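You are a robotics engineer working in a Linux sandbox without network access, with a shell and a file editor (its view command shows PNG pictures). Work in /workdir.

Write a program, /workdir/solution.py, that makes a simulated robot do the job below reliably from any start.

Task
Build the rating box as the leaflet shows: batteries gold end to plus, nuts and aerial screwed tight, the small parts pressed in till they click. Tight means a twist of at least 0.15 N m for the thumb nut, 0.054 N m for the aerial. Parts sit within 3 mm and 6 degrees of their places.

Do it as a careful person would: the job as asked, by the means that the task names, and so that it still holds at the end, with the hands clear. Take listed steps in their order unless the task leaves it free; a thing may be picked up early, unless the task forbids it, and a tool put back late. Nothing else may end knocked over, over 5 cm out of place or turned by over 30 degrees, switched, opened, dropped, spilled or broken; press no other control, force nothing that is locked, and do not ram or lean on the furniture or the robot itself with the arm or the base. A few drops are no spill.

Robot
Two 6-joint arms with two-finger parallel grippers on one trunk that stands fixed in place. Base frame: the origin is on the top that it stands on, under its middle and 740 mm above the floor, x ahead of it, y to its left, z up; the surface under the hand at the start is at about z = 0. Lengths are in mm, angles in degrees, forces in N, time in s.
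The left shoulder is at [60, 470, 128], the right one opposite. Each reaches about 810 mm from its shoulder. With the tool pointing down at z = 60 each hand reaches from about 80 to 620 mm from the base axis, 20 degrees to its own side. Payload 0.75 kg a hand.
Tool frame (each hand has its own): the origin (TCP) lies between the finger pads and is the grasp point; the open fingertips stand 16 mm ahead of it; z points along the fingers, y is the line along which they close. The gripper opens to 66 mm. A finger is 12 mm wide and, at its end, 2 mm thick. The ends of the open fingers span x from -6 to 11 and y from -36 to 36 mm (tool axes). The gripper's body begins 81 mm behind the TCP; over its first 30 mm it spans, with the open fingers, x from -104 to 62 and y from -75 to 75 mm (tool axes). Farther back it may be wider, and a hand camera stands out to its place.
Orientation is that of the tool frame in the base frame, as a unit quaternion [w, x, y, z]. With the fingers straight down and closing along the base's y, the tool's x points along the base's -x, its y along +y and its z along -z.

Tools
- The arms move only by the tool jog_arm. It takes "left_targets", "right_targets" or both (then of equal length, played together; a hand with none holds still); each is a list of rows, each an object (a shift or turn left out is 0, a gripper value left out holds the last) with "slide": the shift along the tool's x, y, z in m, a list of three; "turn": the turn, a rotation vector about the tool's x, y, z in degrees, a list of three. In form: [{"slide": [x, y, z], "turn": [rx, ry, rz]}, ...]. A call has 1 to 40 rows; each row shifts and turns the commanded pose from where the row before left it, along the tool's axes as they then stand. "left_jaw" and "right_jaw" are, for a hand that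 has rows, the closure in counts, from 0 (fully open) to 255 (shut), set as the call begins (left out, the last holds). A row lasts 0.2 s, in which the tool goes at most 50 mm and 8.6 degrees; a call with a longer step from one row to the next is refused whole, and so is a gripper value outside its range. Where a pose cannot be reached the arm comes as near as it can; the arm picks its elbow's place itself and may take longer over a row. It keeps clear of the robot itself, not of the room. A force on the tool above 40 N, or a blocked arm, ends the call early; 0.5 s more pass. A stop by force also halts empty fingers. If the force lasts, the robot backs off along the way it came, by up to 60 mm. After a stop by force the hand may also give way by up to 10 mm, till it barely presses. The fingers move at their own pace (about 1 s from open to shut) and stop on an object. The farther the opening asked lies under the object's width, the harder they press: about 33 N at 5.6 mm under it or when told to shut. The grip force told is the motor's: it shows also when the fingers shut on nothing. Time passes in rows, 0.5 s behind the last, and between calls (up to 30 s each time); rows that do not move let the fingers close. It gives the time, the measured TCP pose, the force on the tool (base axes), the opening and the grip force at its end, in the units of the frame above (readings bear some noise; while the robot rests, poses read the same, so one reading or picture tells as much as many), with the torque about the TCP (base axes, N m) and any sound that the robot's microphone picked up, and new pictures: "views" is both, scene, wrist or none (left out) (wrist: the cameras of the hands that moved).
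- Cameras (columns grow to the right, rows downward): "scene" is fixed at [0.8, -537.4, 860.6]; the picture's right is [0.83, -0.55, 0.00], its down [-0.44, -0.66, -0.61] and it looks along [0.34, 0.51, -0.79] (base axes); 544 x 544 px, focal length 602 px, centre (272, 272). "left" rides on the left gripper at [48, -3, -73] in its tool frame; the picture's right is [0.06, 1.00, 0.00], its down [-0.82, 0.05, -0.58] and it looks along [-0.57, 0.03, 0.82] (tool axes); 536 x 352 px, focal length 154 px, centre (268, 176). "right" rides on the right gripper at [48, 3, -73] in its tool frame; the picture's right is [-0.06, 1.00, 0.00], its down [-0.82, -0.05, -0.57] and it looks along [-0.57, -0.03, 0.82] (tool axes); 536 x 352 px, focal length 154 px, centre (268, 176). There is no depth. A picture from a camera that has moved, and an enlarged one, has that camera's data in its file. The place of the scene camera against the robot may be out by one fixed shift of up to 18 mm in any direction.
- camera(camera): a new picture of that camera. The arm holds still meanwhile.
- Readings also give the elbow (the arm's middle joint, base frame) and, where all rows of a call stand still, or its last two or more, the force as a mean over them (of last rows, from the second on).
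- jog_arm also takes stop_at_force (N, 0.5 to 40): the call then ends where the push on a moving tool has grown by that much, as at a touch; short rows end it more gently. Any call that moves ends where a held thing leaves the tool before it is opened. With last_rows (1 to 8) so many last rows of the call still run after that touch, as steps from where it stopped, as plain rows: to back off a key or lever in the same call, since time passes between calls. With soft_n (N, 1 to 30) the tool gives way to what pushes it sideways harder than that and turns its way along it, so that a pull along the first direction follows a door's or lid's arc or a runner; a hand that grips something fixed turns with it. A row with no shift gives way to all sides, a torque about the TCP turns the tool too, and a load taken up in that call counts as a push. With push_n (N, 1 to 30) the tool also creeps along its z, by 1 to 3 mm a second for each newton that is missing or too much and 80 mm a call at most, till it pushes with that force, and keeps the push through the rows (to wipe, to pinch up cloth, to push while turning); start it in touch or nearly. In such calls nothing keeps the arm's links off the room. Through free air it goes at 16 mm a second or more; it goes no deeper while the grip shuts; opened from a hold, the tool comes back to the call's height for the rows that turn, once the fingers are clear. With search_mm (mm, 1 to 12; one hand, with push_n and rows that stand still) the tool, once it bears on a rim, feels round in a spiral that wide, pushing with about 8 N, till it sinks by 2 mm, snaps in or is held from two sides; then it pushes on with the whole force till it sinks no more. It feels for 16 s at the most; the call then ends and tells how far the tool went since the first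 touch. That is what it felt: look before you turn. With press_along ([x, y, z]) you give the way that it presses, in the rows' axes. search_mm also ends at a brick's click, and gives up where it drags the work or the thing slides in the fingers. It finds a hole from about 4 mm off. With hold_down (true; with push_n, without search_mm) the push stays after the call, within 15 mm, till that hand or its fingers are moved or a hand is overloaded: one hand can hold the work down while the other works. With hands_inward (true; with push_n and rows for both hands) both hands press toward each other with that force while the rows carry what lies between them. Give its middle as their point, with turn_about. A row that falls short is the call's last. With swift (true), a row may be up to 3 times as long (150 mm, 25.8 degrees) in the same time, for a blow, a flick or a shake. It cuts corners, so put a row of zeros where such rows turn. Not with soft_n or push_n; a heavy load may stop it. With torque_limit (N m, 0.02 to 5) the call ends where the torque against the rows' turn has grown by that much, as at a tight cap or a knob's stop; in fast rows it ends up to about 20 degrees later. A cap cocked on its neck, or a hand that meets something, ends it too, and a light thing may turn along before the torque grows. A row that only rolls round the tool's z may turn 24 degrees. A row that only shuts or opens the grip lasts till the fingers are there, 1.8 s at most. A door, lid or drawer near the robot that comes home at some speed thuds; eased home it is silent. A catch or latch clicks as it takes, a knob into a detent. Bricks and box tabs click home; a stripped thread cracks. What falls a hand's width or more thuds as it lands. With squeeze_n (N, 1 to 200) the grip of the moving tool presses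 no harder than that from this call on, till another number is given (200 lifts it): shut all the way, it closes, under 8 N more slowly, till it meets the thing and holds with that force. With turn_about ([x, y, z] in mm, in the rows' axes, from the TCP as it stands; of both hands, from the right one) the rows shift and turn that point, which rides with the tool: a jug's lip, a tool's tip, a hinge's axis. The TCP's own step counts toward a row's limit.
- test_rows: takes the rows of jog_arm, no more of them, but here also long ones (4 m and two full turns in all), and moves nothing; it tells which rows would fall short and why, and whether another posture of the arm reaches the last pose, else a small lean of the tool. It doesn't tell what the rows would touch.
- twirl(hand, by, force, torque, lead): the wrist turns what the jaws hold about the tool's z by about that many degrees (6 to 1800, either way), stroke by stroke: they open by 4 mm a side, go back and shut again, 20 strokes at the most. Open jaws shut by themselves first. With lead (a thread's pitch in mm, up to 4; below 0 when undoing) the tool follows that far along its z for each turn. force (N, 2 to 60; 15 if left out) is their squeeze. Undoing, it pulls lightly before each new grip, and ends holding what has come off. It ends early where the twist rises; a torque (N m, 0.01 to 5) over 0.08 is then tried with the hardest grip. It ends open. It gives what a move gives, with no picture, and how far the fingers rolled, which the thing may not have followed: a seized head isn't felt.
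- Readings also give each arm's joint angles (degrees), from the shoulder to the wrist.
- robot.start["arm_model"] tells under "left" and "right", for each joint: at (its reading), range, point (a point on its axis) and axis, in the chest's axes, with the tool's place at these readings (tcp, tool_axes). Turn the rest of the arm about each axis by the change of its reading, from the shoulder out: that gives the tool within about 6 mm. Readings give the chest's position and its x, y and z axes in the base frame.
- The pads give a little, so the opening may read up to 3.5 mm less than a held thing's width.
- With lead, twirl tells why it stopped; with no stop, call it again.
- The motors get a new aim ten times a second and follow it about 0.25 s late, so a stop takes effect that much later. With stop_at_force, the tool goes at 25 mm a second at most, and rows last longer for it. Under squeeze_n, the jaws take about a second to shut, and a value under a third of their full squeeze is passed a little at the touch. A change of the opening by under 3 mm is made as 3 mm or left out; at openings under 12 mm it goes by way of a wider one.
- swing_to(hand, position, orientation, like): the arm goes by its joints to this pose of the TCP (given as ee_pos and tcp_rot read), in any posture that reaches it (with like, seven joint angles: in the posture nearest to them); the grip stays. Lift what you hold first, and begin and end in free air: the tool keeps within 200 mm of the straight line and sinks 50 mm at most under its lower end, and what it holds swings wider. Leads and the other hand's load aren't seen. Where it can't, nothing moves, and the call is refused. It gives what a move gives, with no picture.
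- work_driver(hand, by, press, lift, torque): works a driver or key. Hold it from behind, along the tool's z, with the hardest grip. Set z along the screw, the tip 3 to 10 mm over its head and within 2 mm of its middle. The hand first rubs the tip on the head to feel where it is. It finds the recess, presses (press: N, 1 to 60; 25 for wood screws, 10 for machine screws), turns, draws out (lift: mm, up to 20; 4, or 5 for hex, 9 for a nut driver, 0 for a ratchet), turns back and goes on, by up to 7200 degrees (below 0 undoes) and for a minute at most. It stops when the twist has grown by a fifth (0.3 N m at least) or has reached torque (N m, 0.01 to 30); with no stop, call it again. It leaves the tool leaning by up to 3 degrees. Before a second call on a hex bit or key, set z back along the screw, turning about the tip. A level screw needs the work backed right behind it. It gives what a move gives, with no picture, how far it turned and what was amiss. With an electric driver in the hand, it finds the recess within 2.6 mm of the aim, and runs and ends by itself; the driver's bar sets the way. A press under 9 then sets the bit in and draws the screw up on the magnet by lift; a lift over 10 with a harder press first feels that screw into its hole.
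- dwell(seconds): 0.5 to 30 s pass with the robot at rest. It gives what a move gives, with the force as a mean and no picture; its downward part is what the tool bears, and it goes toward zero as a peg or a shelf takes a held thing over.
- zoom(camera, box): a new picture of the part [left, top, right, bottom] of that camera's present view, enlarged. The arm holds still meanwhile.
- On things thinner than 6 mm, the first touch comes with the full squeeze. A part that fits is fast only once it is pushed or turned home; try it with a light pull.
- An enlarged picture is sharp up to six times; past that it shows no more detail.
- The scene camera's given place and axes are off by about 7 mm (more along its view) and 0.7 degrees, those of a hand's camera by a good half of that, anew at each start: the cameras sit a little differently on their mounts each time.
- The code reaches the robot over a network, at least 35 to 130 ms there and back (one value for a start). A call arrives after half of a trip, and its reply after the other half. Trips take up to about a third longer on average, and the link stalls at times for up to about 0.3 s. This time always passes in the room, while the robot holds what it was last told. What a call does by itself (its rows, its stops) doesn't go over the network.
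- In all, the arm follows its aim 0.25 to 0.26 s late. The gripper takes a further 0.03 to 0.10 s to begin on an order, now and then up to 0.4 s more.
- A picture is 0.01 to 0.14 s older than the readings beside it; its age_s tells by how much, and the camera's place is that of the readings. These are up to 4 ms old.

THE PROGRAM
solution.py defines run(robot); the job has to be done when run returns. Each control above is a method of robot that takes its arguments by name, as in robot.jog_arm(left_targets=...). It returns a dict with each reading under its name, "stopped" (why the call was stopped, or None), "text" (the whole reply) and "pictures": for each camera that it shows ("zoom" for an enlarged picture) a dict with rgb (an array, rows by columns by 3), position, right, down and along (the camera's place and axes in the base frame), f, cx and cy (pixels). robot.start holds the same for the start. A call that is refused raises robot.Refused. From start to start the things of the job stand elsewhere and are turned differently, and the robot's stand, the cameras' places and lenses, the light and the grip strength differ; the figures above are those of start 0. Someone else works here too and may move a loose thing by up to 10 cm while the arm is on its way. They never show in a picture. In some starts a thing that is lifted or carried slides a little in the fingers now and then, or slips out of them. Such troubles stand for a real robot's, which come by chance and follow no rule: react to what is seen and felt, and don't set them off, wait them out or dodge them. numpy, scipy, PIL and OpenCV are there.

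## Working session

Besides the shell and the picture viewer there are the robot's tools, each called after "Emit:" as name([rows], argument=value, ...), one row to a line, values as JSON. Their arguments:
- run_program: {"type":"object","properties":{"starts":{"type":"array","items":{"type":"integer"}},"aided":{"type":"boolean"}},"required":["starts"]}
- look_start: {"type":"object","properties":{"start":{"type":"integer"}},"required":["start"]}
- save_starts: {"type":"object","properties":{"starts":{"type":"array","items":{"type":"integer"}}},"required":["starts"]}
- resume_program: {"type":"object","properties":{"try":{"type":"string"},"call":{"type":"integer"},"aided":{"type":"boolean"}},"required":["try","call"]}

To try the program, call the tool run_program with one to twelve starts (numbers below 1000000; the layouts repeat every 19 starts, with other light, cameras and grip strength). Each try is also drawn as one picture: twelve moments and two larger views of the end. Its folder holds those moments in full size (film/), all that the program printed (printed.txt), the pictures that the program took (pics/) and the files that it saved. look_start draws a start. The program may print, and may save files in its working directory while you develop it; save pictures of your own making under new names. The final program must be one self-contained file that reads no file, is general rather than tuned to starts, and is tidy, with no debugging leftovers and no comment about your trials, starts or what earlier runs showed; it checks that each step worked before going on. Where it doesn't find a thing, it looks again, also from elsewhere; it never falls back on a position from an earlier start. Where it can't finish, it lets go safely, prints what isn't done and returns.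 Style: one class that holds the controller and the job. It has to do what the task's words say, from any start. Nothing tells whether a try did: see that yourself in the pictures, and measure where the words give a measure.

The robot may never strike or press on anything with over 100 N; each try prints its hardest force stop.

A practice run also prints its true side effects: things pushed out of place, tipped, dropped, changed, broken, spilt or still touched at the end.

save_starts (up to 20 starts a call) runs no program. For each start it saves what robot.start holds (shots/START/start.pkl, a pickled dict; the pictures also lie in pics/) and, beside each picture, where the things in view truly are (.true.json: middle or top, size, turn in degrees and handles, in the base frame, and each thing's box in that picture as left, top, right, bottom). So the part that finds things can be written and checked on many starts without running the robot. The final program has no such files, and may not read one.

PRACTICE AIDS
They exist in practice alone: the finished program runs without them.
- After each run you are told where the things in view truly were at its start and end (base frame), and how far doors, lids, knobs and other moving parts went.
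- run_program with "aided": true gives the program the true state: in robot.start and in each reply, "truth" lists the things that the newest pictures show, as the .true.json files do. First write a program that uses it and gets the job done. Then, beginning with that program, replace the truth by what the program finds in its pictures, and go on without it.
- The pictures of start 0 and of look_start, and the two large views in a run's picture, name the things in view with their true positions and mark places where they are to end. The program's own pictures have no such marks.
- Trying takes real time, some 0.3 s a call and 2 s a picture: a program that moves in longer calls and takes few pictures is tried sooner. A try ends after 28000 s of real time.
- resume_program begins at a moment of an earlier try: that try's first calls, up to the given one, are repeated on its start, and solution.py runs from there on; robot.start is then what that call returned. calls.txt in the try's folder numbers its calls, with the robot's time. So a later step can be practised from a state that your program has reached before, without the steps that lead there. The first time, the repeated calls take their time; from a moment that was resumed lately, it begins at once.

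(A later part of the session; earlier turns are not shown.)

```bash
cd /workdir; cat src/a_head.py src/b_shapes.py
```

```text
"""Builds the rating box with two soft arms, guided by the cameras on the hands."""
import functools
import math
from types import SimpleNamespace

import cv2
import numpy as np
from scipy.linalg import block_diag
from scipy.spatial.transform import Rotation

# Lengths are in mm, angles in degrees, forces in N. Poses are 4 x 4 matrices.

# ---------------------------------------------------------------- poses


def rotation(vector):
    """The rotation matrix of a rotation vector."""
    return cv2.Rodrigues(np.radians(np.asarray(vector, float)))[0]


def turn_of(matrix):
    """The rotation vector of a rotation matrix or pose."""
    return Rotation.from_matrix(matrix[:3, :3]).as_rotvec(degrees=True)


def pose(x=0.0, y=0.0, z=0.0, rx=0.0, ry=0.0, rz=0.0):
    """A shift together with a rotation vector."""
    out = np.eye(4)
    out[:3, :3] = rotation((rx, ry, rz))
    out[:3, 3] = x, y, z
    return out


def twist_of(matrix):
    """The six numbers that pose() makes this pose from."""
    return np.concatenate([matrix[:3, 3], turn_of(matrix)])


def inverse(matrix):
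    out = np.eye(4)
    out[:3, :3] = matrix[:3, :3].T
    out[:3, 3] = -out[:3, :3] @ matrix[:3, 3]
    return out


def carry(matrix, points):
    return np.asarray(points, float) @ matrix[:3, :3].T + matrix[:3, 3]


def shifted(matrix, x=0.0, y=0.0, z=0.0):
    """The pose moved along the base axes."""
    return pose(x, y, z) @ matrix


def heading(matrix):
    return math.degrees(math.atan2(matrix[1, 0], matrix[0, 0]))


def wrap(angle):
    return (angle + 180.0) % 360.0 - 180.0


def norm(vector):
    return float(np.linalg.norm(vector))


def cheapest(options):
    """The option with the lowest cost, which is the first item of each."""
    return min(options, key=lambda option: option[0], default=(math.inf,))


def pointing_down(x, y, z, yaw=0.0, pitch=0.0):
    """A tool pose with the fingers down; pitch leans it about the closing axis."""
    return pose(x, y, z, rz=yaw) @ pose(ry=180.0 + pitch)


# ---------------------------------------------------------------- the arms

SIDE = {"left": 1.0, "right": -1.0}
OTHER = {"left": "right", "right": "left"}
SHOULDER = {"left": np.array([60.0, 470.0, 128.0]), "right": np.array([60.0, -470.0, 128.0])}
UPPER_ARM = (59.55, 300.0)
FOREARM = 300.0
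WRIST_TO_TCP = 199.7
JOINT_LOW = np.array([-170.0, -100.0, 20.0, -170.0, -100.0, -168.0])
JOINT_HIGH = np.array([170.0, 67.0, 172.0, 170.0, 122.0, 168.0])
FRICTION = np.array([0.35, 0.68, 0.33, 0.12, 0.12, 0.38])  # lag of a moving joint behind its aim
SAG = np.array([0.0, 0.13, 0.08, 1.0, 1.5, 0.0])  # degrees for each N m of weight
GIVE = np.array([0.75, 0.17, 0.28, 0.75, 0.6, 1.0])  # degrees for each N m that a push adds
FULL_OPENING = 66.0
FINGERTIP = 16.0


def arm_frames(hand, q):
    """The tool's pose at these joint angles, and a point and the direction of each axis."""
    side = SIDE[hand]
    shoulder = SHOULDER[hand]
    waist = rotation((0, 0, -side * q[0]))
    elbow = shoulder + waist @ rotation((0, q[1], 0)) @ (UPPER_ARM[0], 0, UPPER_ARM[1])
    forearm = waist @ rotation((0, q[1] + q[2] - 90, 0))
    wrist = elbow + FOREARM * forearm[:, 0]
    rolled = forearm @ rotation((-side * q[3], 0, 0))
    palm = rolled @ rotation((0, q[4], 0)) @ rotation((-side * q[5], 0, 0))
    tool = np.eye(4)
    tool[:3, :3] = palm[:, ::-1] * (-1, 1, 1)
    tool[:3, 3] = wrist + WRIST_TO_TCP * palm[:, 0]
    points = np.array([shoulder, shoulder, elbow, wrist, wrist, wrist])
    axes = np.array([(0, 0, -side), waist[:, 1], waist[:, 1], -side * forearm[:, 0],
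                     rolled[:, 1], -side * palm[:, 0]])
    return tool, points, axes


def tool_at(hand, q):
    return arm_frames(hand, q)[0]


def joints_at(hand, tool, near=None):
    """The elbow-up joint angles for a tool pose, or None if it is too far."""
    side = SIDE[hand]
    x, y, z = tool[:3, 3] - WRIST_TO_TCP * tool[:3, 2] - SHOULDER[hand]
    upper = math.hypot(*UPPER_ARM)
    span = math.sqrt(x * x + y * y + z * z)
    if not 20.0 < span < upper + FOREARM:
        return None
    lift = math.atan2(z, math.hypot(x, y))
    at_shoulder = math.acos((upper ** 2 + span ** 2 - FOREARM ** 2) / (2 * upper * span))
    at_wrist = math.acos((FOREARM ** 2 + span ** 2 - upper ** 2) / (2 * FOREARM * span))
    q1 = -side * math.degrees(math.atan2(y, x))
    q2 = math.degrees(math.atan2(UPPER_ARM[1], UPPER_ARM[0]) - lift - at_shoulder)
    q3 = math.degrees(at_wrist - lift) + 90 - q2
    forearm = rotation((0, 0, -side * q1)) @ rotation((0, q2 + q3 - 90, 0))
    palm = forearm.T @ (tool[:3, 2::-1] * (1, 1, -1))
    q4 = -side * math.degrees(math.atan2(palm[1, 0], -palm[2, 0]))
    q5 = math.degrees(math.acos(np.clip(palm[0, 0], -1, 1)))
    q6 = -side * math.degrees(math.atan2(palm[0, 1], palm[0, 2]))
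    q = np.array([q1, q2, q3, q4, q5, q6])
    if near is not None:
        flipped = np.array([q1, q2, q3, wrap(q4 + 180), -q5, wrap(q6 + 180)])
        q = min((q, flipped), key=lambda option: norm(wrap(option - near)))
        q = near + wrap(q - near)
    return q


def weight_torques(hand, q):
    """What the arm's own weight puts on each joint, in N m."""
    tool, points, axes = arm_frames(hand, q)
    masses = ((0.8, 0.3 * points[1] + 0.7 * points[2], 2), (0.75, 0.45 * points[2] + 0.55 * points[3], 3),
              (0.9, carry(tool, (-15, 0, -105)), 6))
    torques = np.zeros(6)
    for mass, centre, joints in masses:
        arms = (centre - points[:joints]) / 1000
        torques[:joints] += 9.81 * mass * (arms[:, 0] * axes[:joints, 1] - arms[:, 1] * axes[:joints, 0])
    return torques


def joint_effects(hand, q):
    """How the tool shifts and turns, in base axes, for a degree at each joint."""
    tool, points, axes = arm_frames(hand, q)
    return np.vstack([np.radians(np.cross(axes, tool[:3, 3] - points)).T, axes.T])


def read_joints(hand, reply):
    """The joint angles that agree best with the rounded readings of joints and tool."""
    q = np.delete(np.array(reply[hand + "_joint angles"], float), 2)
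    w, x, y, z = reply[hand + "_tcp_rot"]
    tool = tool_at(hand, q)
    turn = turn_of(Rotation.from_quat([x, y, z, w]).as_matrix() @ tool[:3, :3].T)
    miss = np.concatenate([reply[hand + "_ee_pos"] - tool[:3, 3], turn])
    weights = np.array([0.5, 0.5, 0.5, 0.9, 0.9, 0.9])
    effects = joint_effects(hand, q) * weights[:, None]
    return q + np.linalg.solve(effects.T @ effects + np.eye(6), effects.T @ (miss * weights))


def levered(effects, offset):
    """Shifts and turns of a frame, as they show at a point this far from its origin."""
    return np.vstack([effects[:3] + np.radians(np.cross(effects[3:].T, offset)).T, effects[3:]])


def rows_between(hand, start, end, pace):
    """The rows of jog_arm that lead straight from one set of joint angles to another."""
    count = 1
    while True:
        tools = [tool_at(hand, q) for q in np.linspace(start, end, count + 1)]
        steps = np.array([twist_of(inverse(one) @ two) for one, two in zip(tools, tools[1:])])
        excess = max(np.linalg.norm(steps[:, :3], axis=1).max() / pace, np.linalg.norm(steps[:, 3:], axis=1).max() / 8.3)
        if excess <= 1:
            return [{"slide": (step[:3] / 1000).tolist(), "turn": step[3:].tolist()} for step in steps]
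        count = math.ceil(count * excess)


def jaw_counts(opening):
    return int(np.clip(255 * (1 - opening / FULL_OPENING), 0, 255))


def camera_pose(shot):
    out = pose(*shot["position"])
    out[:3, :3] = Rotation.from_matrix(np.array([shot["right"], shot["down"], shot["along"]], float).T).as_matrix()
    return out


# ---------------------------------------------------------------- shapes


def block(colour, x, y, z, edges="tv"):
    """A box. Its edges to look for: t top rim, b bottom rim, v uprights, h rim of a hole."""
    low, high = np.array([x, y, z], float).T
    return SimpleNamespace(round=False, low=low, high=high, colour=colour, edges=edges)


def drum(colour, radius, z, edges="tbv", at=(0.0, 0.0)):
    """A cylinder along z."""
    solid = block(colour, (at[0] - radius, at[0] + radius), (at[1] - radius, at[1] + radius), z, edges)
    solid.round, solid.radius, solid.centre = True, radius, np.array(at, float)
    return solid


def about(middle, half):
    return middle - half, middle + half


def on(height):
    """The z range of a mark or a hole drawn on a face."""
    return height - 0.5, height + 0.02


def corners(low, high):
    return np.array([(x, y, z) for x in (low[0], high[0]) for y in (low[1], high[1]) for z in (low[2], high[2])])


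def rim_points(solid, top):
    """Points whose hull is the solid, cut off at this height."""
    if not solid.round:
        return corners(solid.low, (*solid.high[:2], top))
    angles = np.linspace(0, 2 * math.pi, 12, endpoint=False)
    rim = solid.centre + solid.radius * np.column_stack([np.cos(angles), np.sin(angles)])
    return np.array([(*point, z) for point in rim for z in (solid.low[2], top)])


def bounds(shape):
    return np.min([solid.low for solid in shape], 0), np.max([solid.high for solid in shape], 0)


def middle_of(shape, placed):
    return carry(placed, np.mean(bounds(shape), 0))


def first_hit(shape, origins, rays):
    """How many ray lengths away each ray enters the shape (inf if never), and which solid."""
    rays = np.where(np.abs(rays) < 1e-9, 1e-9, rays)
    origins = np.broadcast_to(origins, rays.shape)
    depths = np.empty((len(shape), len(rays)))
    for index, solid in enumerate(shape):
        one, two = (solid.low - origins) / rays, (solid.high - origins) / rays
        enter, leave = np.minimum(one, two).max(1), np.maximum(one, two).min(1)
        if solid.round:
            offset = origins[:, :2] - solid.centre
            square = (rays[:, :2] ** 2).sum(1)
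            middle = -(offset * rays[:, :2]).sum(1) / square
            half = np.sqrt(np.maximum(middle ** 2 - ((offset ** 2).sum(1) - solid.radius ** 2) / square, 0))
            enter, leave = np.maximum(enter, middle - half), np.minimum(leave, middle + half)
        depths[index] = np.where((leave > enter) & (leave > 0), enter, np.inf)
    return depths.min(0), depths.argmin(0)


def hidden(shape, points, eye):
    """Which points the shape hides from the eye, all in the shape's frame."""
    rays = points - eye
    return first_hit(shape, eye, rays)[0] < 1 - 0.7 / np.linalg.norm(rays, axis=1)


def distance_to(shape, points):
    """The distance of each point from the shape, below zero inside it."""
    nearest = np.full(len(points), np.inf)
    for solid in shape:
        gaps = np.maximum(solid.low - points, points - solid.high)
        if solid.round:
            gaps = np.column_stack([np.hypot(*(points[:, :2] - solid.centre).T) - solid.radius, gaps[:, 2]])
        nearest = np.minimum(nearest, np.linalg.norm(np.maximum(gaps, 0), axis=1) + np.minimum(gaps.max(1), 0))
    return nearest


def along_line(start, end, step):
    """Points along a line, each followed by the line's direction."""
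    start, end = np.asarray(start, float), np.asarray(end, float)
    length = norm(end - start)
    count = int(np.clip(length / step, 1, 110))
    shares = (np.arange(count)[:, None] + 0.5) / count
    return np.hstack([start + shares * (end - start), np.tile((end - start) / length, (count, 1))])


def outline(shape, eye, step):
    """Points, directions and the edge's number along the edges that the eye can see, in the shape's frame."""
    edges = []
    for solid in shape:
        rims = [z for flag, z in (("t", solid.high[2]), ("h", solid.high[2]), ("b", solid.low[2])) if flag in solid.edges]
        if solid.round:
            way = eye[:2] - solid.centre
            facing = math.atan2(way[1], way[0])
            arc = 1.7 if "h" in solid.edges else math.pi
            count = int(np.clip(2 * arc * solid.radius / step, 6, 48))
            angles = facing + arc * (2 * (np.arange(count) + 0.5) / count - 1)
            cos, sin, zero = np.cos(angles), np.sin(angles), np.zeros(count)
            lines = [np.column_stack([solid.centre[0] + solid.radius * cos, solid.centre[1] + solid.radius * sin,
                                      zero + z, -sin, cos, zero]) for z in rims]
            graze = math.acos(min(1.0, solid.radius / norm(way)))
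            feet = [solid.centre + solid.radius * np.array([math.cos(angle), math.sin(angle)])
                    for angle in (facing - graze, facing + graze)]
        else:
            feet = corners(solid.low, solid.high)[[0, 2, 6, 4], :2]
            lines = [along_line((*feet[i - 1], z), (*feet[i], z), step) for z in rims for i in range(4)]
        if "v" in solid.edges:
            lines += [along_line((*foot, solid.low[2]), (*foot, solid.high[2]), step) for foot in feet]
        edges += [np.column_stack([line, np.full(len(line), len(edges) + number)]) for number, line in enumerate(lines)]
    edges = np.vstack(edges)
    return edges[~hidden(shape, edges[:, :3], eye)]


def finger_edges(opening):
    """The edges of both fingers that show against the table, in the tool's frame."""
    lines = []
    for side in (-1, 1):
        for start, end, step in (((9.3, 2.8, 13.7), (15.2, 16.2, -16.2), 2.0), ((7.4, -0.1, 16.0), (0.5, -0.1, 16.0), 1.0),
                                 ((-2.1, 0.2, 13.0), (-17.7, 4.6, -29.7), 2.5)):
            ends = (np.array([start, end]) + (0, opening / 2, 0)) * (1, side, 1)
            lines.append(along_line(*ends, step))
    return np.pad(np.vstack(lines), ((0, 0), (0, 1)))


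def finger_core(lines, opening):
    """For each point on a finger's edge, a point well inside that finger."""
    return np.column_stack([np.full(len(lines), 2.0), np.sign(lines[:, 1]) * (opening / 2 + 6), np.full(len(lines), -8.0)])


def finger_slices(opening, side, heights):
    """The corners of a finger's cross sections at these z of the tool."""
    points = []
    for z in heights:
        back = FINGERTIP - z
        points += [(x, side * (opening / 2 + y), z) for x in (-1.0 - 0.365 * back, 8.9 + 0.2 * back)
                   for y in (0.1 * back, 1.8 + 0.447 * back)]
    return np.array(points)


def finger_root(opening, side):
    return corners((-30.0, opening / 2 + 6, -62.0), (28.0, opening / 2 + 60, -44.0)) * (1, side, 1)


def finger_blocks(opening, held):
    """Blocks round the fingers, in the frame of the thing that they hold in this pose."""
    pieces = [carry(inverse(held), finger_slices(opening, side, span)) for side in (-1, 1) for span in ((17, 10), (10, 0), (0, -20))]
    return [block("any", *zip(piece.min(0), piece.max(0))) for piece in pieces]


def gripper_points(opening):
    """Points on the fingers, the gripper's body and the camera, in the tool's frame."""
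    parts = []
    for side in (-1, 1):
        slices = finger_slices(opening, side, (16, 13, 10, 6, 2, -3, -9, -16, -24, -33, -44))
        parts += [slices, (slices[0::4] + slices[2::4]) / 2, (slices[1::4] + slices[3::4]) / 2,
                  np.clip(finger_root(opening, side), -75, 75)]
    body = np.mgrid[-104:62.1:16.6, -75:75.1:18.75, -111:-80:30].reshape(3, -1).T
    wrist = np.mgrid[-45:46:45, -45:46:45, -240:-139:50].reshape(3, -1).T
    return np.vstack(parts + [body, wrist, [(55, 0, -68)]])


# ---------------------------------------------------------------- the things of the job

DECK = 9.3  # top of the chassis plate
ROOF = 43.7  # top of the hood, from its own foot
STUDS = (-152.0, 152.0)
CELLS = (-108.1, -44.1)
BUTTON_COLOURS = ("red", "orange", "yellow", "green", "blue")
BUTTON_HOLES = tuple(-74.0 + 35.0 * index for index in range(5))
ROW = 4.0  # y of the hood's row of holes
LEAFLET_LEAN = 60.0
KNOB_SHAFT, LENS_HOLE, AERIAL_STUD = -113.3, 98.0, 122.0
RADIO_SOCKET, BUZZER_SOCKET = -24.3, 28.0

SHAPES = {
    "chassis": [block("dark", (-172, 172), (-36, 36), (0, DECK))]
    + [block("dark", about(x, 11.8), (-24.5, 24.5), (DECK, 12.2), "") for x in STUDS]
    + [drum("metal", 3.0, (12, 64.2), "v", (x, 0)) for x in STUDS]
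    + [drum("pale", 4.1, (DECK, 20), "tv", (x, y)) for x in (16, 104) for y in (-14, 14)]
    + [drum("pale", 2.0, (20, 26), "v", at) for at in ((16, -14), (104, 14))]
    + [block("metal", about(x + end, 1.35), (-6.05, 6.05), (DECK, 24.4), "t") for x in CELLS for end in (-27.4, 27.4)]
    + [block("red", about(x + 21.1, 4.4), about(-16.2, 4.4), on(DECK), "t") for x in CELLS],
    "hood": [block("pale", (-167.2, 167.2), (-28.1, 28.1), (0, ROOF))]
    + [drum("dark", 10.1, on(ROOF), "h", (x, ROW)) for x in BUTTON_HOLES]
    + [drum("dark", 3.3, on(ROOF), "h", (x, 0)) for x in STUDS]
    + [drum("dark", 4.6, on(ROOF), "h", (LENS_HOLE, ROW)),
       drum("brass", 2.5, (ROOF, 53), "v", (AERIAL_STUD, ROW)),
       drum("metal", 2.85, (ROOF, 55), "tv", (KNOB_SHAFT, ROW)),
       block("dark", (-91.3, 83.3), (-24, -13.4), on(ROOF), "t")],
    "leaflet": [block("pale", (0, 297), (-210, 210), (-3, 0))],
    "board": [block("green", (-52, 52), (-21, 21), (0, 2), "t"),
              drum("any", 2.6, on(2), "h", (-44, -14)), drum("any", 2.6, on(2), "h", (44, 14)),
              block("dark", about(RADIO_SOCKET, 11.4), (-5.55, 5.55), (2, 7.6), "tb"),
              block("any", about(RADIO_SOCKET, 9.3), (-3.3, 3.3), on(7.6), ""),
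              block("dark", about(2, 6), (-6, 6), (2, 3.5), "t"),
              drum("dark", 6.2, (2, 8), "tbv", (BUZZER_SOCKET, 0))],
    "battery": [drum("blue", 7, (-24.9, 9.7)), drum("brass", 7, (9.7, 24.1), "tv")],
    "radio": [block("dark", (-9, 9), (-3, 3), (0, 6), ""), block("blue", (-13, 13), (-11, 11), (6, 8), "tb"),
              block("metal", (-12.15, 12.15), (-10.1, 10.1), (8, 16), "tv")],
    "buzzer": [drum("dark", 3.4, (0, 5.4), "v"), drum("dark", 8.8, (5.4, 15)), drum("pale", 1.7, on(15), "t")],
    "nut": [drum("brass", 7.1, (0, 7.3), "v"), drum("brass", 10.8, (7.3, 18)), drum("any", 2.8, on(18), "t")],
    "knob": [drum("dark", 10.3, (0, 17.1)), drum("pale", 8.05, (17.1, 18.4), "t")],
    "lens": [drum("pale", 8.05, (5.2, 15.8)), drum("pale", 5.5, (15.8, 20), ""),
             drum("dark", 4.5, (1.4, 5.2), "bv"), drum("dark", 3.3, (0, 1.4), "b")],
    "aerial": [drum("dark", 7.5, (0, 27.4)), drum("dark", 4.1, (27.4, 72), "tv"), drum("dark", 3.0, (72, 75), "t")],
    "mast": [drum("dark", 60, (0, 50)), drum("dark", 42, (50, 900))],
    "arm base": [drum("dark", 108, (0, 22)), drum("dark", 72, (22, 170))],
}
SHAPES.update({colour: [drum(colour, 9.5, (0, 11), "v"), drum(colour, 13.2, (11, 19.3)), drum(colour, 10.5, (19.3, 23.6), "t")]
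               for colour in BUTTON_COLOURS})

OWN_COLOUR = {"chassis": "dark", "hood": "pale", "board": "green", "battery": "blue", "radio": "pale",
              "buzzer": "dark", "nut": "brass", "knob": "dark", "lens": "pale", "aerial": "dark",
              **{colour: colour for colour in BUTTON_COLOURS}}
LARGE = ("chassis", "hood", "board")
ROUND = ("battery", "buzzer", "nut", "knob", "lens", "aerial") + BUTTON_COLOURS
KINDS = ("chassis", "hood", "board", "battery", "battery", "radio", "buzzer", "nut", "nut") + BUTTON_COLOURS + ("knob", "lens", "aerial")
LAID_OUT = {"board": pose(z=18), "battery": pose(z=15, ry=90), "lens": pose(z=20, rx=180),
            "aerial": pose(z=4)}

# How each thing is held: the height on it of the point between the pads, and that point in the tool's frame.
HOLDS = {"hood": (31, (2, 0, 2)), "board": (1, (3, 0, 11)), "battery": (0, (3, 0, 12.5)), "radio": (11, (3, 0, 11.5)),
         "buzzer": (10, (3, 0, 11)), "nut": (12.6, (1, 0, 8)), "knob": (10, (3, 0, 10)), "lens": (12.5, (3, 0, 15)),
         "aerial": (24, (1.3, 0, 12)), **{colour: (16, (3, 0, 14)) for colour in BUTTON_COLOURS}}
# How far above its seat each part first meets its base, and how far above it a loose part comes to rest once it is in.
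ENTRIES = {"battery": (10.5, 5.5), "board": (6, 0), "radio": (6, 3.5), "buzzer": (5.5, 1), "hood": (15, 0), "nut": (11.2, 7),
           "knob": (11.5, 1), "lens": (5.2, 1), "aerial": (9.3, 3), **{colour: (11, 2) for colour in BUTTON_COLOURS}}
CLICKING = ("battery", "radio", "buzzer", "knob", "lens") + BUTTON_COLOURS
PASSABLE = ("radio", "buzzer", "nut", "knob", "lens") + BUTTON_COLOURS  # from hand to hand
# For each screwed part: the twist that counts as tight (N m), the thread's pitch, and the degrees a row at which it is run down.
THREADS = {"nut": (0.15, 1.25, 22.0), "aerial": (0.054, 1.0, 6.0)}
PITCHES = (0, -10, 10, -20, 20, -32, 35, -55)


def variants(kind, placed):
    """The poses that are as good as this one."""
    return [placed @ pose(rz=spin) for spin in range(0, 360, 15 if kind in ROUND else 180 if kind == "radio" else 360)]


def stands(kind, placed):
    """Whether it is a round thing with its axis upright."""
    return kind in ROUND and abs(placed[2, 2]) > 0.95


def grips_of(kind, placed):
    """Ways to hold a thing that lies in this pose: a name for the grip, its drawback, the thing's pose spun to suit it, the tool's pose."""
    height, pad = HOLDS[kind]
    point = carry(placed, (0, 0, height))
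    standing = stands(kind, placed)
    if kind == "board" and point[2] < 4:  # too thin to be taken by its edges off the table
        point, pad = carry(placed, (RADIO_SOCKET, 0, 5.2)), (3, 0, 14)
    elif kind in ROUND and kind != "battery" and not standing:
        pad = (3, 0, 12)
    if kind in ROUND:
        across = np.cross(placed[:3, 2], (0, 0, 1))
    else:
        across = placed[:3, int(kind != "radio" or abs(placed[2, 1]) < abs(placed[2, 0]) + 0.2)]
    along = math.degrees(math.atan2(across[1], across[0])) + 90
    for turn in range(0, 360, 15 if standing else 180 if kind in ("hood", "board", "aerial") else 90):
        crosswise = turn % 180 == 90 and not standing
        yaw = turn if standing else along + turn
        closing = placed[:3, :3].T @ rotation((0, 0, yaw - 90 * crosswise))[:, 1]
        spun = placed @ pose(rz=math.degrees(math.atan2(-closing[0], closing[1]))) if kind in ROUND else placed
        at = middle_of(SHAPES[kind], placed) if crosswise else point
        back = np.maximum(pad, (0, 0, FINGERTIP + 2.5 - at[2]))
        for pitch in PITCHES:
            yield (pitch, standing or yaw), 12.0 * crosswise, spun, pointing_down(*at, yaw, pitch) @ pose(*-back)


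def upright_grip(kind):
    """The tool's pose in the frame of a standing thing that it holds from straight above."""
    height, pad = HOLDS[kind]
    return pointing_down(0, 0, height) @ pose(*np.negative(pad))


def span_of(kind, grip):
    """Where along the closing axis the two fingers meet a thing with this grip, the tool's pose in the thing's frame."""
    face = np.mgrid[-1:9.1:1, 0:1, -16:16.1:2].reshape(3, -1).T
    depths = [first_hit(SHAPES[kind], carry(grip, face + (0, 99 * side, 0)), np.tile(-side * grip[:3, 1], (len(face), 1)))[0].min()
              for side in (-1, 1)]
    return (99 - np.minimum(depths, 99)) * (-1, 1)


def width_of(kind, grip):
    return np.ptp(span_of(kind, grip))


def resting(kind, turn):
    """The pose of a thing that is turned so and touches the table."""
    points = np.vstack([rim_points(solid, solid.high[2]) for solid in SHAPES[kind]])
    return shifted(turn, *-middle_of(SHAPES[kind], turn)[:2], -carry(turn, points)[:, 2].min())


def laid_out(kind):
    return [LAID_OUT.get(kind, pose())]


def any_rest(kind):
    """All the ways in which a thing may lie: as it was laid out, or on a side of its hull that is under its middle."""
    if kind in ("chassis", "hood"):
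        return [pose()]
    shape = SHAPES[kind]
    volumes = [np.prod(solid.high - solid.low) for solid in shape]
    middle = np.average([(solid.low + solid.high) / 2 for solid in shape], 0, volumes)
    leans = np.radians(np.arange(181))
    rests = laid_out(kind)
    for axis in (0, 1) if kind == "radio" else (0,):
        points = np.vstack([corners(solid.low, solid.high) for solid in shape]) - middle
        heights = (np.outer(np.sin(leans), points[:, axis]) - np.outer(np.cos(leans), points[:, 2])).max(1)
        padded = np.pad(heights, 1, "reflect")
        for lean in np.flatnonzero((heights < padded[:-2]) & (heights <= padded[2:])):
            rest = resting(kind, pose(rx=lean) if axis else pose(ry=lean))
            if all(abs(rest[2, 2] - other[2, 2]) + abs(rest[2, 0] - other[2, 0]) + abs(rest[2, 3] - other[2, 3]) / 30 > 0.15 for other in rests):
                rests.append(rest)
    return rests


def safe_rests(kind, lay):
    """The ways in which a thing may be put down: as it is fitted, on its head, or as it last lay."""
    turns = [pose(ry=90)] if kind == "battery" else [] if kind == "lens" else [pose(rz=heading(lay))]
    if kind in PASSABLE:
        turns.append(pose(rx=180))
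    if all(abs(lay[2, :3] @ turn[2, :3]) < 0.9 for turn in turns) and kind != "battery":
        turns.append(lay)
    return [pose(rz=yaw) @ resting(kind, turn) for turn in turns for yaw in range(0, 360, 360 if stands(kind, turn) else 30)]


def on_table(kind, shift, turn):
    """How far the pose of a thing on the table may be out, given that for its place and heading."""
    raised = kind in LAID_OUT and kind != "lens"
    lean = 0.7 if kind in ("battery", "aerial") else 0.05
    return shift, shift, 1.0 if raised else 0.2, lean, lean, turn


# The leaflet's steps: what goes where on which base.
STEPS = ([("battery", "chassis", pose(x, 0, 20.8, ry=90)) for x in CELLS]
         + [("board", "chassis", pose(60, 0, 20)), ("radio", "board", pose(RADIO_SOCKET, 0, 2)),
            ("buzzer", "board", pose(BUZZER_SOCKET, 0, 2.6)), ("hood", "chassis", pose(z=DECK))]
         + [("nut", "hood", pose(x, 0, ROOF)) for x in STUDS]
         + [(colour, "hood", pose(x, ROW, ROOF - 11)) for colour, x in zip(BUTTON_COLOURS, BUTTON_HOLES)]
         + [("knob", "hood", pose(KNOB_SHAFT, ROW, ROOF + 0.6)), ("lens", "hood", pose(LENS_HOLE, ROW, ROOF - 5.2)),
            ("aerial", "hood", pose(AERIAL_STUD, ROW, ROOF))])
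```

```bash
cd /workdir; cat src/c_vision.py
```

```text
# ---------------------------------------------------------------- pictures

COLOURS = ("any", "dark", "pale", "metal", "red", "orange", "yellow", "brass", "green", "blue", "wood")
TABLE_X, TABLE_Y = (-70.0, 760.0), (-570.0, 570.0)  # where things are looked for


def ramp(values, none, full):
    return np.clip((values - none) / (full - none), 0, 1)


def colour_maps(rgb, free, shaded):
    """How well each pixel fits each colour, judged against the wood of the table; shaded says that the hand is close above."""
    hue, saturation, value = cv2.split(cv2.cvtColor(rgb / 255, cv2.COLOR_RGB2HSV))
    woody = free & (np.abs(hue - 33) < 13) & (saturation > 0.4) & (value > 0.18)
    wood_hue, wood_value = 33.0, 0.55
    if woody.mean() > 0.03:
        wood_hue, wood_value = np.median(hue[woody]), np.median(value[woody])
    tint, light = wrap(hue - wood_hue), value / wood_value

    def band(low, high, soft):
        return ramp(tint, low - soft, low) * ramp(tint, high + soft, high)

    lit = ramp(light, 0.12, 0.25)
    grey = ramp(saturation, 0.45, 0.3)
    vivid = ramp(saturation, 0.62, 0.75) * lit
    maps = {
        "any": np.full_like(hue, 0.8),
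        "dark": np.maximum(ramp(light, 0.5, 0.33), grey * ramp(light, 0.85, 0.6)),
        "pale": grey * ramp(light, 0.45, 0.7),
        "metal": np.maximum(grey * ramp(light, 0.3, 0.5), 0.4),
        "red": band(-45, -22, 6) * ramp(saturation, 0.4, 0.6) * lit,
        "orange": band(-16, -7 + 3 * shaded, 4) * vivid * ramp(light * (1 + shaded), 0.5, 0.8),
        "yellow": band(8, 22, 4) * vivid * ramp(light * (1 + shaded), 0.7, 1.1),
        "brass": band(7, 22, 4) * vivid,
        "green": band(70, 140, 20) * ramp(saturation, 0.25, 0.45) * lit,
        "blue": ramp(np.abs(wrap(hue - 228)), 45, 25) * ramp(saturation, 0.3, 0.5),
        "wood": band(-5, 9, 4) * ramp(saturation, 0.22, 0.35) * ramp(light, 0.3, 0.45),
    }
    return np.array([maps[name] for name in COLOURS], np.float32)


def project(picture, points):
    """Columns and rows of points in the base frame; far outside for those behind the camera."""
    local = carry(inverse(picture.camera), points)
    depth = np.where(local[..., 2:] > 5, local[..., 2:], 1e-3)
    return local[..., :2] / depth * picture.focus + picture.centre


def rays_through(picture, pixels):
    """Directions in the base frame, one mm of depth long."""
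    return np.column_stack([(pixels - picture.centre) / picture.focus, np.ones(len(pixels))]) @ picture.camera[:3, :3].T


def pixel_at(image, pixels):
    """Row and column of the nearest pixels, and whether they lie in the picture."""
    height, width = image.shape[-2:]
    columns, rows = np.moveaxis(np.rint(np.clip(pixels, -9, 9999)).astype(int), -1, 0)
    inside = (columns > 1) & (columns < width - 2) & (rows > 1) & (rows < height - 2)
    return rows * inside, columns * inside, inside


def in_view(picture, points):
    rows, columns, inside = pixel_at(picture.free, project(picture, points))
    return inside & picture.free[rows, columns]


def blot(mask, picture, points, margin):
    """Clears the mask where the hull of these points shows."""
    hull = cv2.convexHull(np.clip(project(picture, points), -3e4, 3e4).astype(np.int32))
    layer = cv2.fillConvexPoly(np.zeros(mask.shape, np.uint8), hull, 1)
    mask &= cv2.polylines(layer, [hull], True, 1, max(1, int(2 * margin))) == 0


def displaced(placed, change):
    """A pose shifted, and turned about its own origin, along the axes of its parent."""
    out = placed.copy()
    out[:3, 3] += change[:3]
    out[:3, :3] = rotation(change[3:]) @ placed[:3, :3]
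    return out


def pattern_of(shape, hit, solid, points):
    """Sample points with the colours to expect there, from a grid of rays cast at a shape.

    A fringe of rays that missed is kept too, with the colour index -1.
    """
    fringe = cv2.dilate(hit.astype(np.uint8), np.ones((5, 5))).astype(bool) & ~hit
    colours = np.where(hit, np.array([COLOURS.index(part.colour) for part in shape])[solid], -1)
    keep = (hit | fringe) & (colours != 0)
    points, colours = points[keep], colours[keep]
    chosen = np.concatenate([np.flatnonzero(colours == colour)[::1 + (colours == colour).sum() // 110]
                             for colour in np.unique(colours)])
    counts = np.bincount(colours + 1)[colours[chosen] + 1]
    weights = counts ** 0.35 / np.bincount(colours[chosen] + 1)[colours[chosen] + 1]
    return SimpleNamespace(points=points[chosen], colours=colours[chosen], weights=weights / weights.sum())


def pattern_from_above(shape, rest):
    """The pattern of a shape that lies in this pose, as seen from straight above."""
    box = carry(rest, corners(*bounds(shape)))
    step = max(np.sqrt(np.ptp(box[:, 0]) * np.ptp(box[:, 1])) / 60, 1.6)
    low, high = box.min(0) - 3 * step, box.max(0) + 3 * step
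    xs, ys = np.mgrid[low[0]:high[0]:step, low[1]:high[1]:step]
    origins = np.column_stack([xs.ravel(), ys.ravel(), np.full(xs.size, 500.0)])
    depth, solid = first_hit(shape, carry(inverse(rest), origins), np.tile(-rest[2, :3], (xs.size, 1)))
    hit = np.isfinite(depth).reshape(xs.shape)
    heights = np.where(hit, 500 - depth.reshape(xs.shape), 0).astype(np.float32)
    heights = np.where(hit, heights, cv2.dilate(heights, np.ones((5, 5))))
    return pattern_of(shape, hit, solid.reshape(xs.shape), np.dstack([xs, ys, heights]))


def pattern_in(picture, shape, placed):
    """The pattern of a shape as this picture would show it, or None if it is out of view."""
    box = project(picture, carry(placed, corners(*bounds(shape))))
    size = np.array(picture.free.shape[::-1])
    low, high = np.maximum(box.min(0), -0.1 * size), np.minimum(box.max(0), 1.1 * size)
    if (high - low < 3).any():
        return None
    step = max(math.sqrt(np.prod(high - low)) / (24 if len(shape) < 4 else 70), 1.0)
    columns, rows = np.mgrid[low[0] - 3 * step:high[0] + 3 * step:step, low[1] - 3 * step:high[1] + 3 * step:step]
    rays = rays_through(picture, np.column_stack([columns.ravel(), rows.ravel()]))
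    eye = picture.camera[:3, 3]
    depth, solid = first_hit(shape, carry(inverse(placed), eye), rays @ placed[:3, :3])
    hit = np.isfinite(depth).reshape(rows.shape)
    if hit.sum() < 12:
        return None
    depth = np.where(hit, depth.reshape(rows.shape), 0).astype(np.float32)
    depth = np.where(hit, depth, cv2.dilate(depth, np.ones((5, 5))))
    return pattern_of(shape, hit, solid.reshape(rows.shape), eye + rays.reshape(*rows.shape, 3) * depth[..., None])


def likeness(picture, pattern, points, surround):
    """How well the picture shows the pattern at each of these sets of points, from 0 to 1."""
    rows, columns, inside = pixel_at(picture.free, project(picture, points))
    fits = np.where(pattern.colours < 0, surround[rows, columns], picture.colours[pattern.colours, rows, columns])
    return np.where(inside & picture.free[rows, columns], fits, 0.5) @ pattern.weights


def root_of(spread):
    values, vectors = np.linalg.eigh(spread)
    return vectors * np.sqrt(np.maximum(values, 0))


def likeness_after(picture, pattern, origin, changes, surround):
    turns = Rotation.from_rotvec(changes[:, 3:], degrees=True).as_matrix()
    return likeness(picture, pattern, (pattern.points - origin) @ turns.transpose(0, 2, 1) + origin + changes[:, None, :3], surround)


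def best_change(picture, pattern, origin, spread, surround, chance):
    """The likeliest displacement of a pattern within a covariance, by narrowing down random draws."""
    scale = root_of(spread)
    middle, width = np.zeros(6), 1.2 * np.eye(6)
    for count in (500, 250, 200, 150, 100):
        draws = np.clip(np.vstack([middle, middle + chance.standard_normal((count, 6)) @ width.T]), -3.2, 3.2)
        scores = likeness_after(picture, pattern, origin, draws @ scale.T, surround)
        best = np.argsort(0.002 * (draws ** 2).sum(1) - scores)[:16]
        middle = draws[best[0]]
        width = np.linalg.cholesky(0.9 * np.cov(draws[best].T) + 0.06 * width @ width.T)
    return scale @ middle, scores[best[0]]


def edge_offsets(picture, points, directions, reach):
    """For points on edges: the image normals, and how far along them and how clear the edge is."""
    pixels = project(picture, points)
    tangents = project(picture, points + 0.01 * directions) - pixels
    tangents /= np.linalg.norm(tangents, axis=1, keepdims=True) + 1e-12
    normals = tangents[:, ::-1] * (1, -1)
    steps = np.arange(-math.ceil(reach) - 1, math.ceil(reach) + 1.1, 0.5)
    profile = 0
    for aside in (-1.3, 0.0, 1.3):
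        at = (pixels[:, None] + steps[:, None] * normals[:, None] + aside * tangents[:, None]).astype(np.float32)
        profile = profile + cv2.remap(picture.rgb, at[..., 0], at[..., 1], cv2.INTER_LINEAR, None, cv2.BORDER_REPLICATE) / 3
    slope = np.linalg.norm(profile[:, 2:] - profile[:, :-2], axis=2)
    strength = (slope / np.sqrt(profile[:, 1:-1].mean(2) + 12))[:, 1:-1]
    peaks = (slope[:, 1:-1] >= slope[:, :-2]) & (slope[:, 1:-1] > slope[:, 2:])
    merit = peaks * np.sqrt(ramp(strength, 0.25, 2.5)) * np.exp(-0.5 * (steps[2:-2] / (0.8 * reach)) ** 2)
    each, best = np.arange(len(points)), merit.argmax(1)
    before, top, after = (slope[each, best + shift] for shift in range(3))
    offsets = steps[best + 2] + np.clip(0.25 * (before - after) / np.minimum(before - 2 * top + after, -1e-6), -0.3, 0.3)
    return normals, offsets, ramp(strength[each, best], 0.3, 0.9) * peaks[each, best]


def fit_edges(picture, edges, origin, spread, change, reaches):
    """Refines a displacement about an origin, searching ever nearer round the edges (as outline gives them).

    The result holds the displacement, what the edges tell about it in information form,
    and the share that fits, in which short edges count for more than their length.
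    """
    for reach in reaches:
        moved = displaced(pose(*origin), change)
        points = carry(moved, edges[:, :3] - origin)
        normals, offsets, clearness = edge_offsets(picture, points, edges[:, 3:6] @ moved[:3, :3].T, reach)
        clearness *= in_view(picture, points)
        local = carry(inverse(picture.camera), points)
        pull = np.column_stack([normals, -(normals * local[:, :2]).sum(1) / local[:, 2]])
        pull = (pull * picture.focus / local[:, 2:]) @ picture.camera[:3, :3].T
        effects = np.hstack([pull, np.radians(np.cross(points - moved[:3, 3], pull))])
        wanted = offsets + effects @ change
        noise = max(0.6, reach / 3.5)
        for _ in range(3):
            weights = clearness / (noise ** 2 + (wanted - effects @ change) ** 2)
            certainty, evidence = effects.T @ (weights[:, None] * effects), effects.T @ (weights * wanted)
            change = spread @ np.linalg.solve(np.eye(6) + certainty @ spread, evidence)
    numbers = edges[:, 6].astype(int)
    fits = np.minimum(2 * clearness, 1) * ramp(np.abs(wanted - effects @ change), 1.8, 0.6)
    share = np.average(fits, weights=(np.bincount(numbers)[numbers] + 10) ** -0.5)
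    return SimpleNamespace(change=change, certainty=certainty, evidence=evidence, share=share, extent=np.ptp(points, axis=0).max())


def placed_edges(placed, edges):
    return np.column_stack([carry(placed, edges[:, :3]), edges[:, 3:6] @ placed[:3, :3].T, edges[:, 6]])


def table_guesses(picture, kind, rest, allowed, surround):
    """The poses on the table at which the picture is most like this thing, lying as in rest."""
    pattern = pattern_from_above(SHAPES[kind], rest)
    own = pattern.points[pattern.colours >= 0]
    width, length = np.sort(np.ptp(own[:, :2], axis=0))
    step = np.clip(width / 5, 3.0, 16.0)
    spins = kind in ROUND and abs(rest[2, 2]) > 0.99
    yaw_step = 360.0 if spins else math.degrees(2 * step / length)
    middle = own.mean(0)
    cells = np.mgrid[TABLE_X[0]:TABLE_X[1]:step, TABLE_Y[0]:TABLE_Y[1]:step, 0:1].reshape(3, -1).T
    rows, columns, inside = pixel_at(allowed, project(picture, cells + (0, 0, middle[2])))
    reach = max(7, int(picture.focus * (16 / picture.camera[2, 3] - 0.025)))
    coloured = cv2.dilate(picture.colours[COLOURS.index(OWN_COLOUR[kind])] * allowed, np.ones((reach, reach)))
    cells = cells[inside & allowed[rows, columns] & (coloured[rows, columns] > 0.5)]
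    if not len(cells):
        return []
    yaws = np.arange(0, 360, yaw_step)
    turned = [(pattern.points - middle * (1, 1, 0)) @ rotation((0, 0, yaw)).T for yaw in yaws]
    scores = np.array([likeness(picture, pattern, cells[:, None] + points, surround) for points in turned])
    guesses = []
    while len(guesses) < 4 and scores.max() > 0.55:
        yaw, cell = np.unravel_index(scores.argmax(), scores.shape)
        guesses.append(pose(*cells[cell], rz=yaws[yaw]) @ pose(*-middle[:2]) @ rest)
        near = np.linalg.norm(cells - cells[cell], axis=1) < max(0.8 * width, 0.3 * length)
        scores[np.ix_(np.abs(wrap(yaws - yaws[yaw])) < 50, near)] = 0
    return [(guess, (0.6 * step, 0.6 * step, 0, 0, 0, 0 if spins else 0.6 * yaw_step)) for guess in guesses]


# ---------------------------------------------------------------- the room as a map of heights

GRID_ORIGIN, GRID_STEP, GRID_SIZE = np.array([-200.0, -760.0]), 2.0, (560, 760)
GAPS = (0, 2, 4, 8, 14, 24)  # the sideways clearances that are told apart


def cells_of(points):
    """The indices of the map's cells under these points."""
    cells = np.rint((points[..., :2] - GRID_ORIGIN) / GRID_STEP).astype(int)
    return tuple(np.moveaxis(np.clip(cells, 0, np.array(GRID_SIZE) - 1), -1, 0))


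def grid_points():
    xs, ys = np.indices(GRID_SIZE) * GRID_STEP + GRID_ORIGIN[:, None, None]
    return np.dstack([xs, ys, np.zeros(GRID_SIZE)])


def widened(layer, radius):
    return cv2.dilate(layer, cv2.getStructuringElement(cv2.MORPH_ELLIPSE, (2 * round(radius / GRID_STEP) + 1,) * 2))


def height_map(bodies):
    """The height of the topmost of these (shape, pose) over each cell."""
    heights = np.zeros(GRID_SIZE, np.float32)
    points = grid_points() + (0, 0, 1000)
    for shape, placed in bodies:
        window = tuple(slice(index.min(), index.max() + 1) for index in cells_of(carry(placed, corners(*bounds(shape)))))
        origins = carry(inverse(placed), points[window].reshape(-1, 3))
        depth = first_hit(shape, origins, np.tile(-placed[2, :3], (len(origins), 1)))[0]
        heights[window] = np.maximum(heights[window], 1000 - depth.reshape(heights[window].shape))
    return heights


def clearance(room, clouds, margins):
    """The widest of GAPS that each cloud of points keeps from the room; -1 where it runs into it."""
    cells = cells_of(clouds)
    levels = sum(((clouds[..., 2] - margins) > layer[cells]).all(-1).astype(int) for layer in room)
    return np.array((-1,) + GAPS)[levels]


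def leaflet_foot(covered):
    """The pose of the leaflet's lower edge, from a map with 1 for paper and -1 for bare table; None if there is none."""
    probes = np.mgrid[-28:100:8, -244:245:12].reshape(2, -1).T
    inside = (probes[:, 0] > 0) & (np.abs(probes[:, 1]) < 210)
    weights = np.where(inside, 1 / inside.sum(), -1 / (~inside).sum())
    places = np.mgrid[250:680:6, -400:401:10].reshape(2, -1).T
    yaws = np.arange(-24, 25, 3)
    scores = np.array([covered[cells_of(places[:, None] + probes @ rotation((0, 0, yaw))[:2, :2].T)] @ weights for yaw in yaws])
    yaw, place = np.unravel_index(scores.argmax(), scores.shape)
    return pose(*places[place], rz=yaws[yaw]) if scores.max() > 0.9 else None
```

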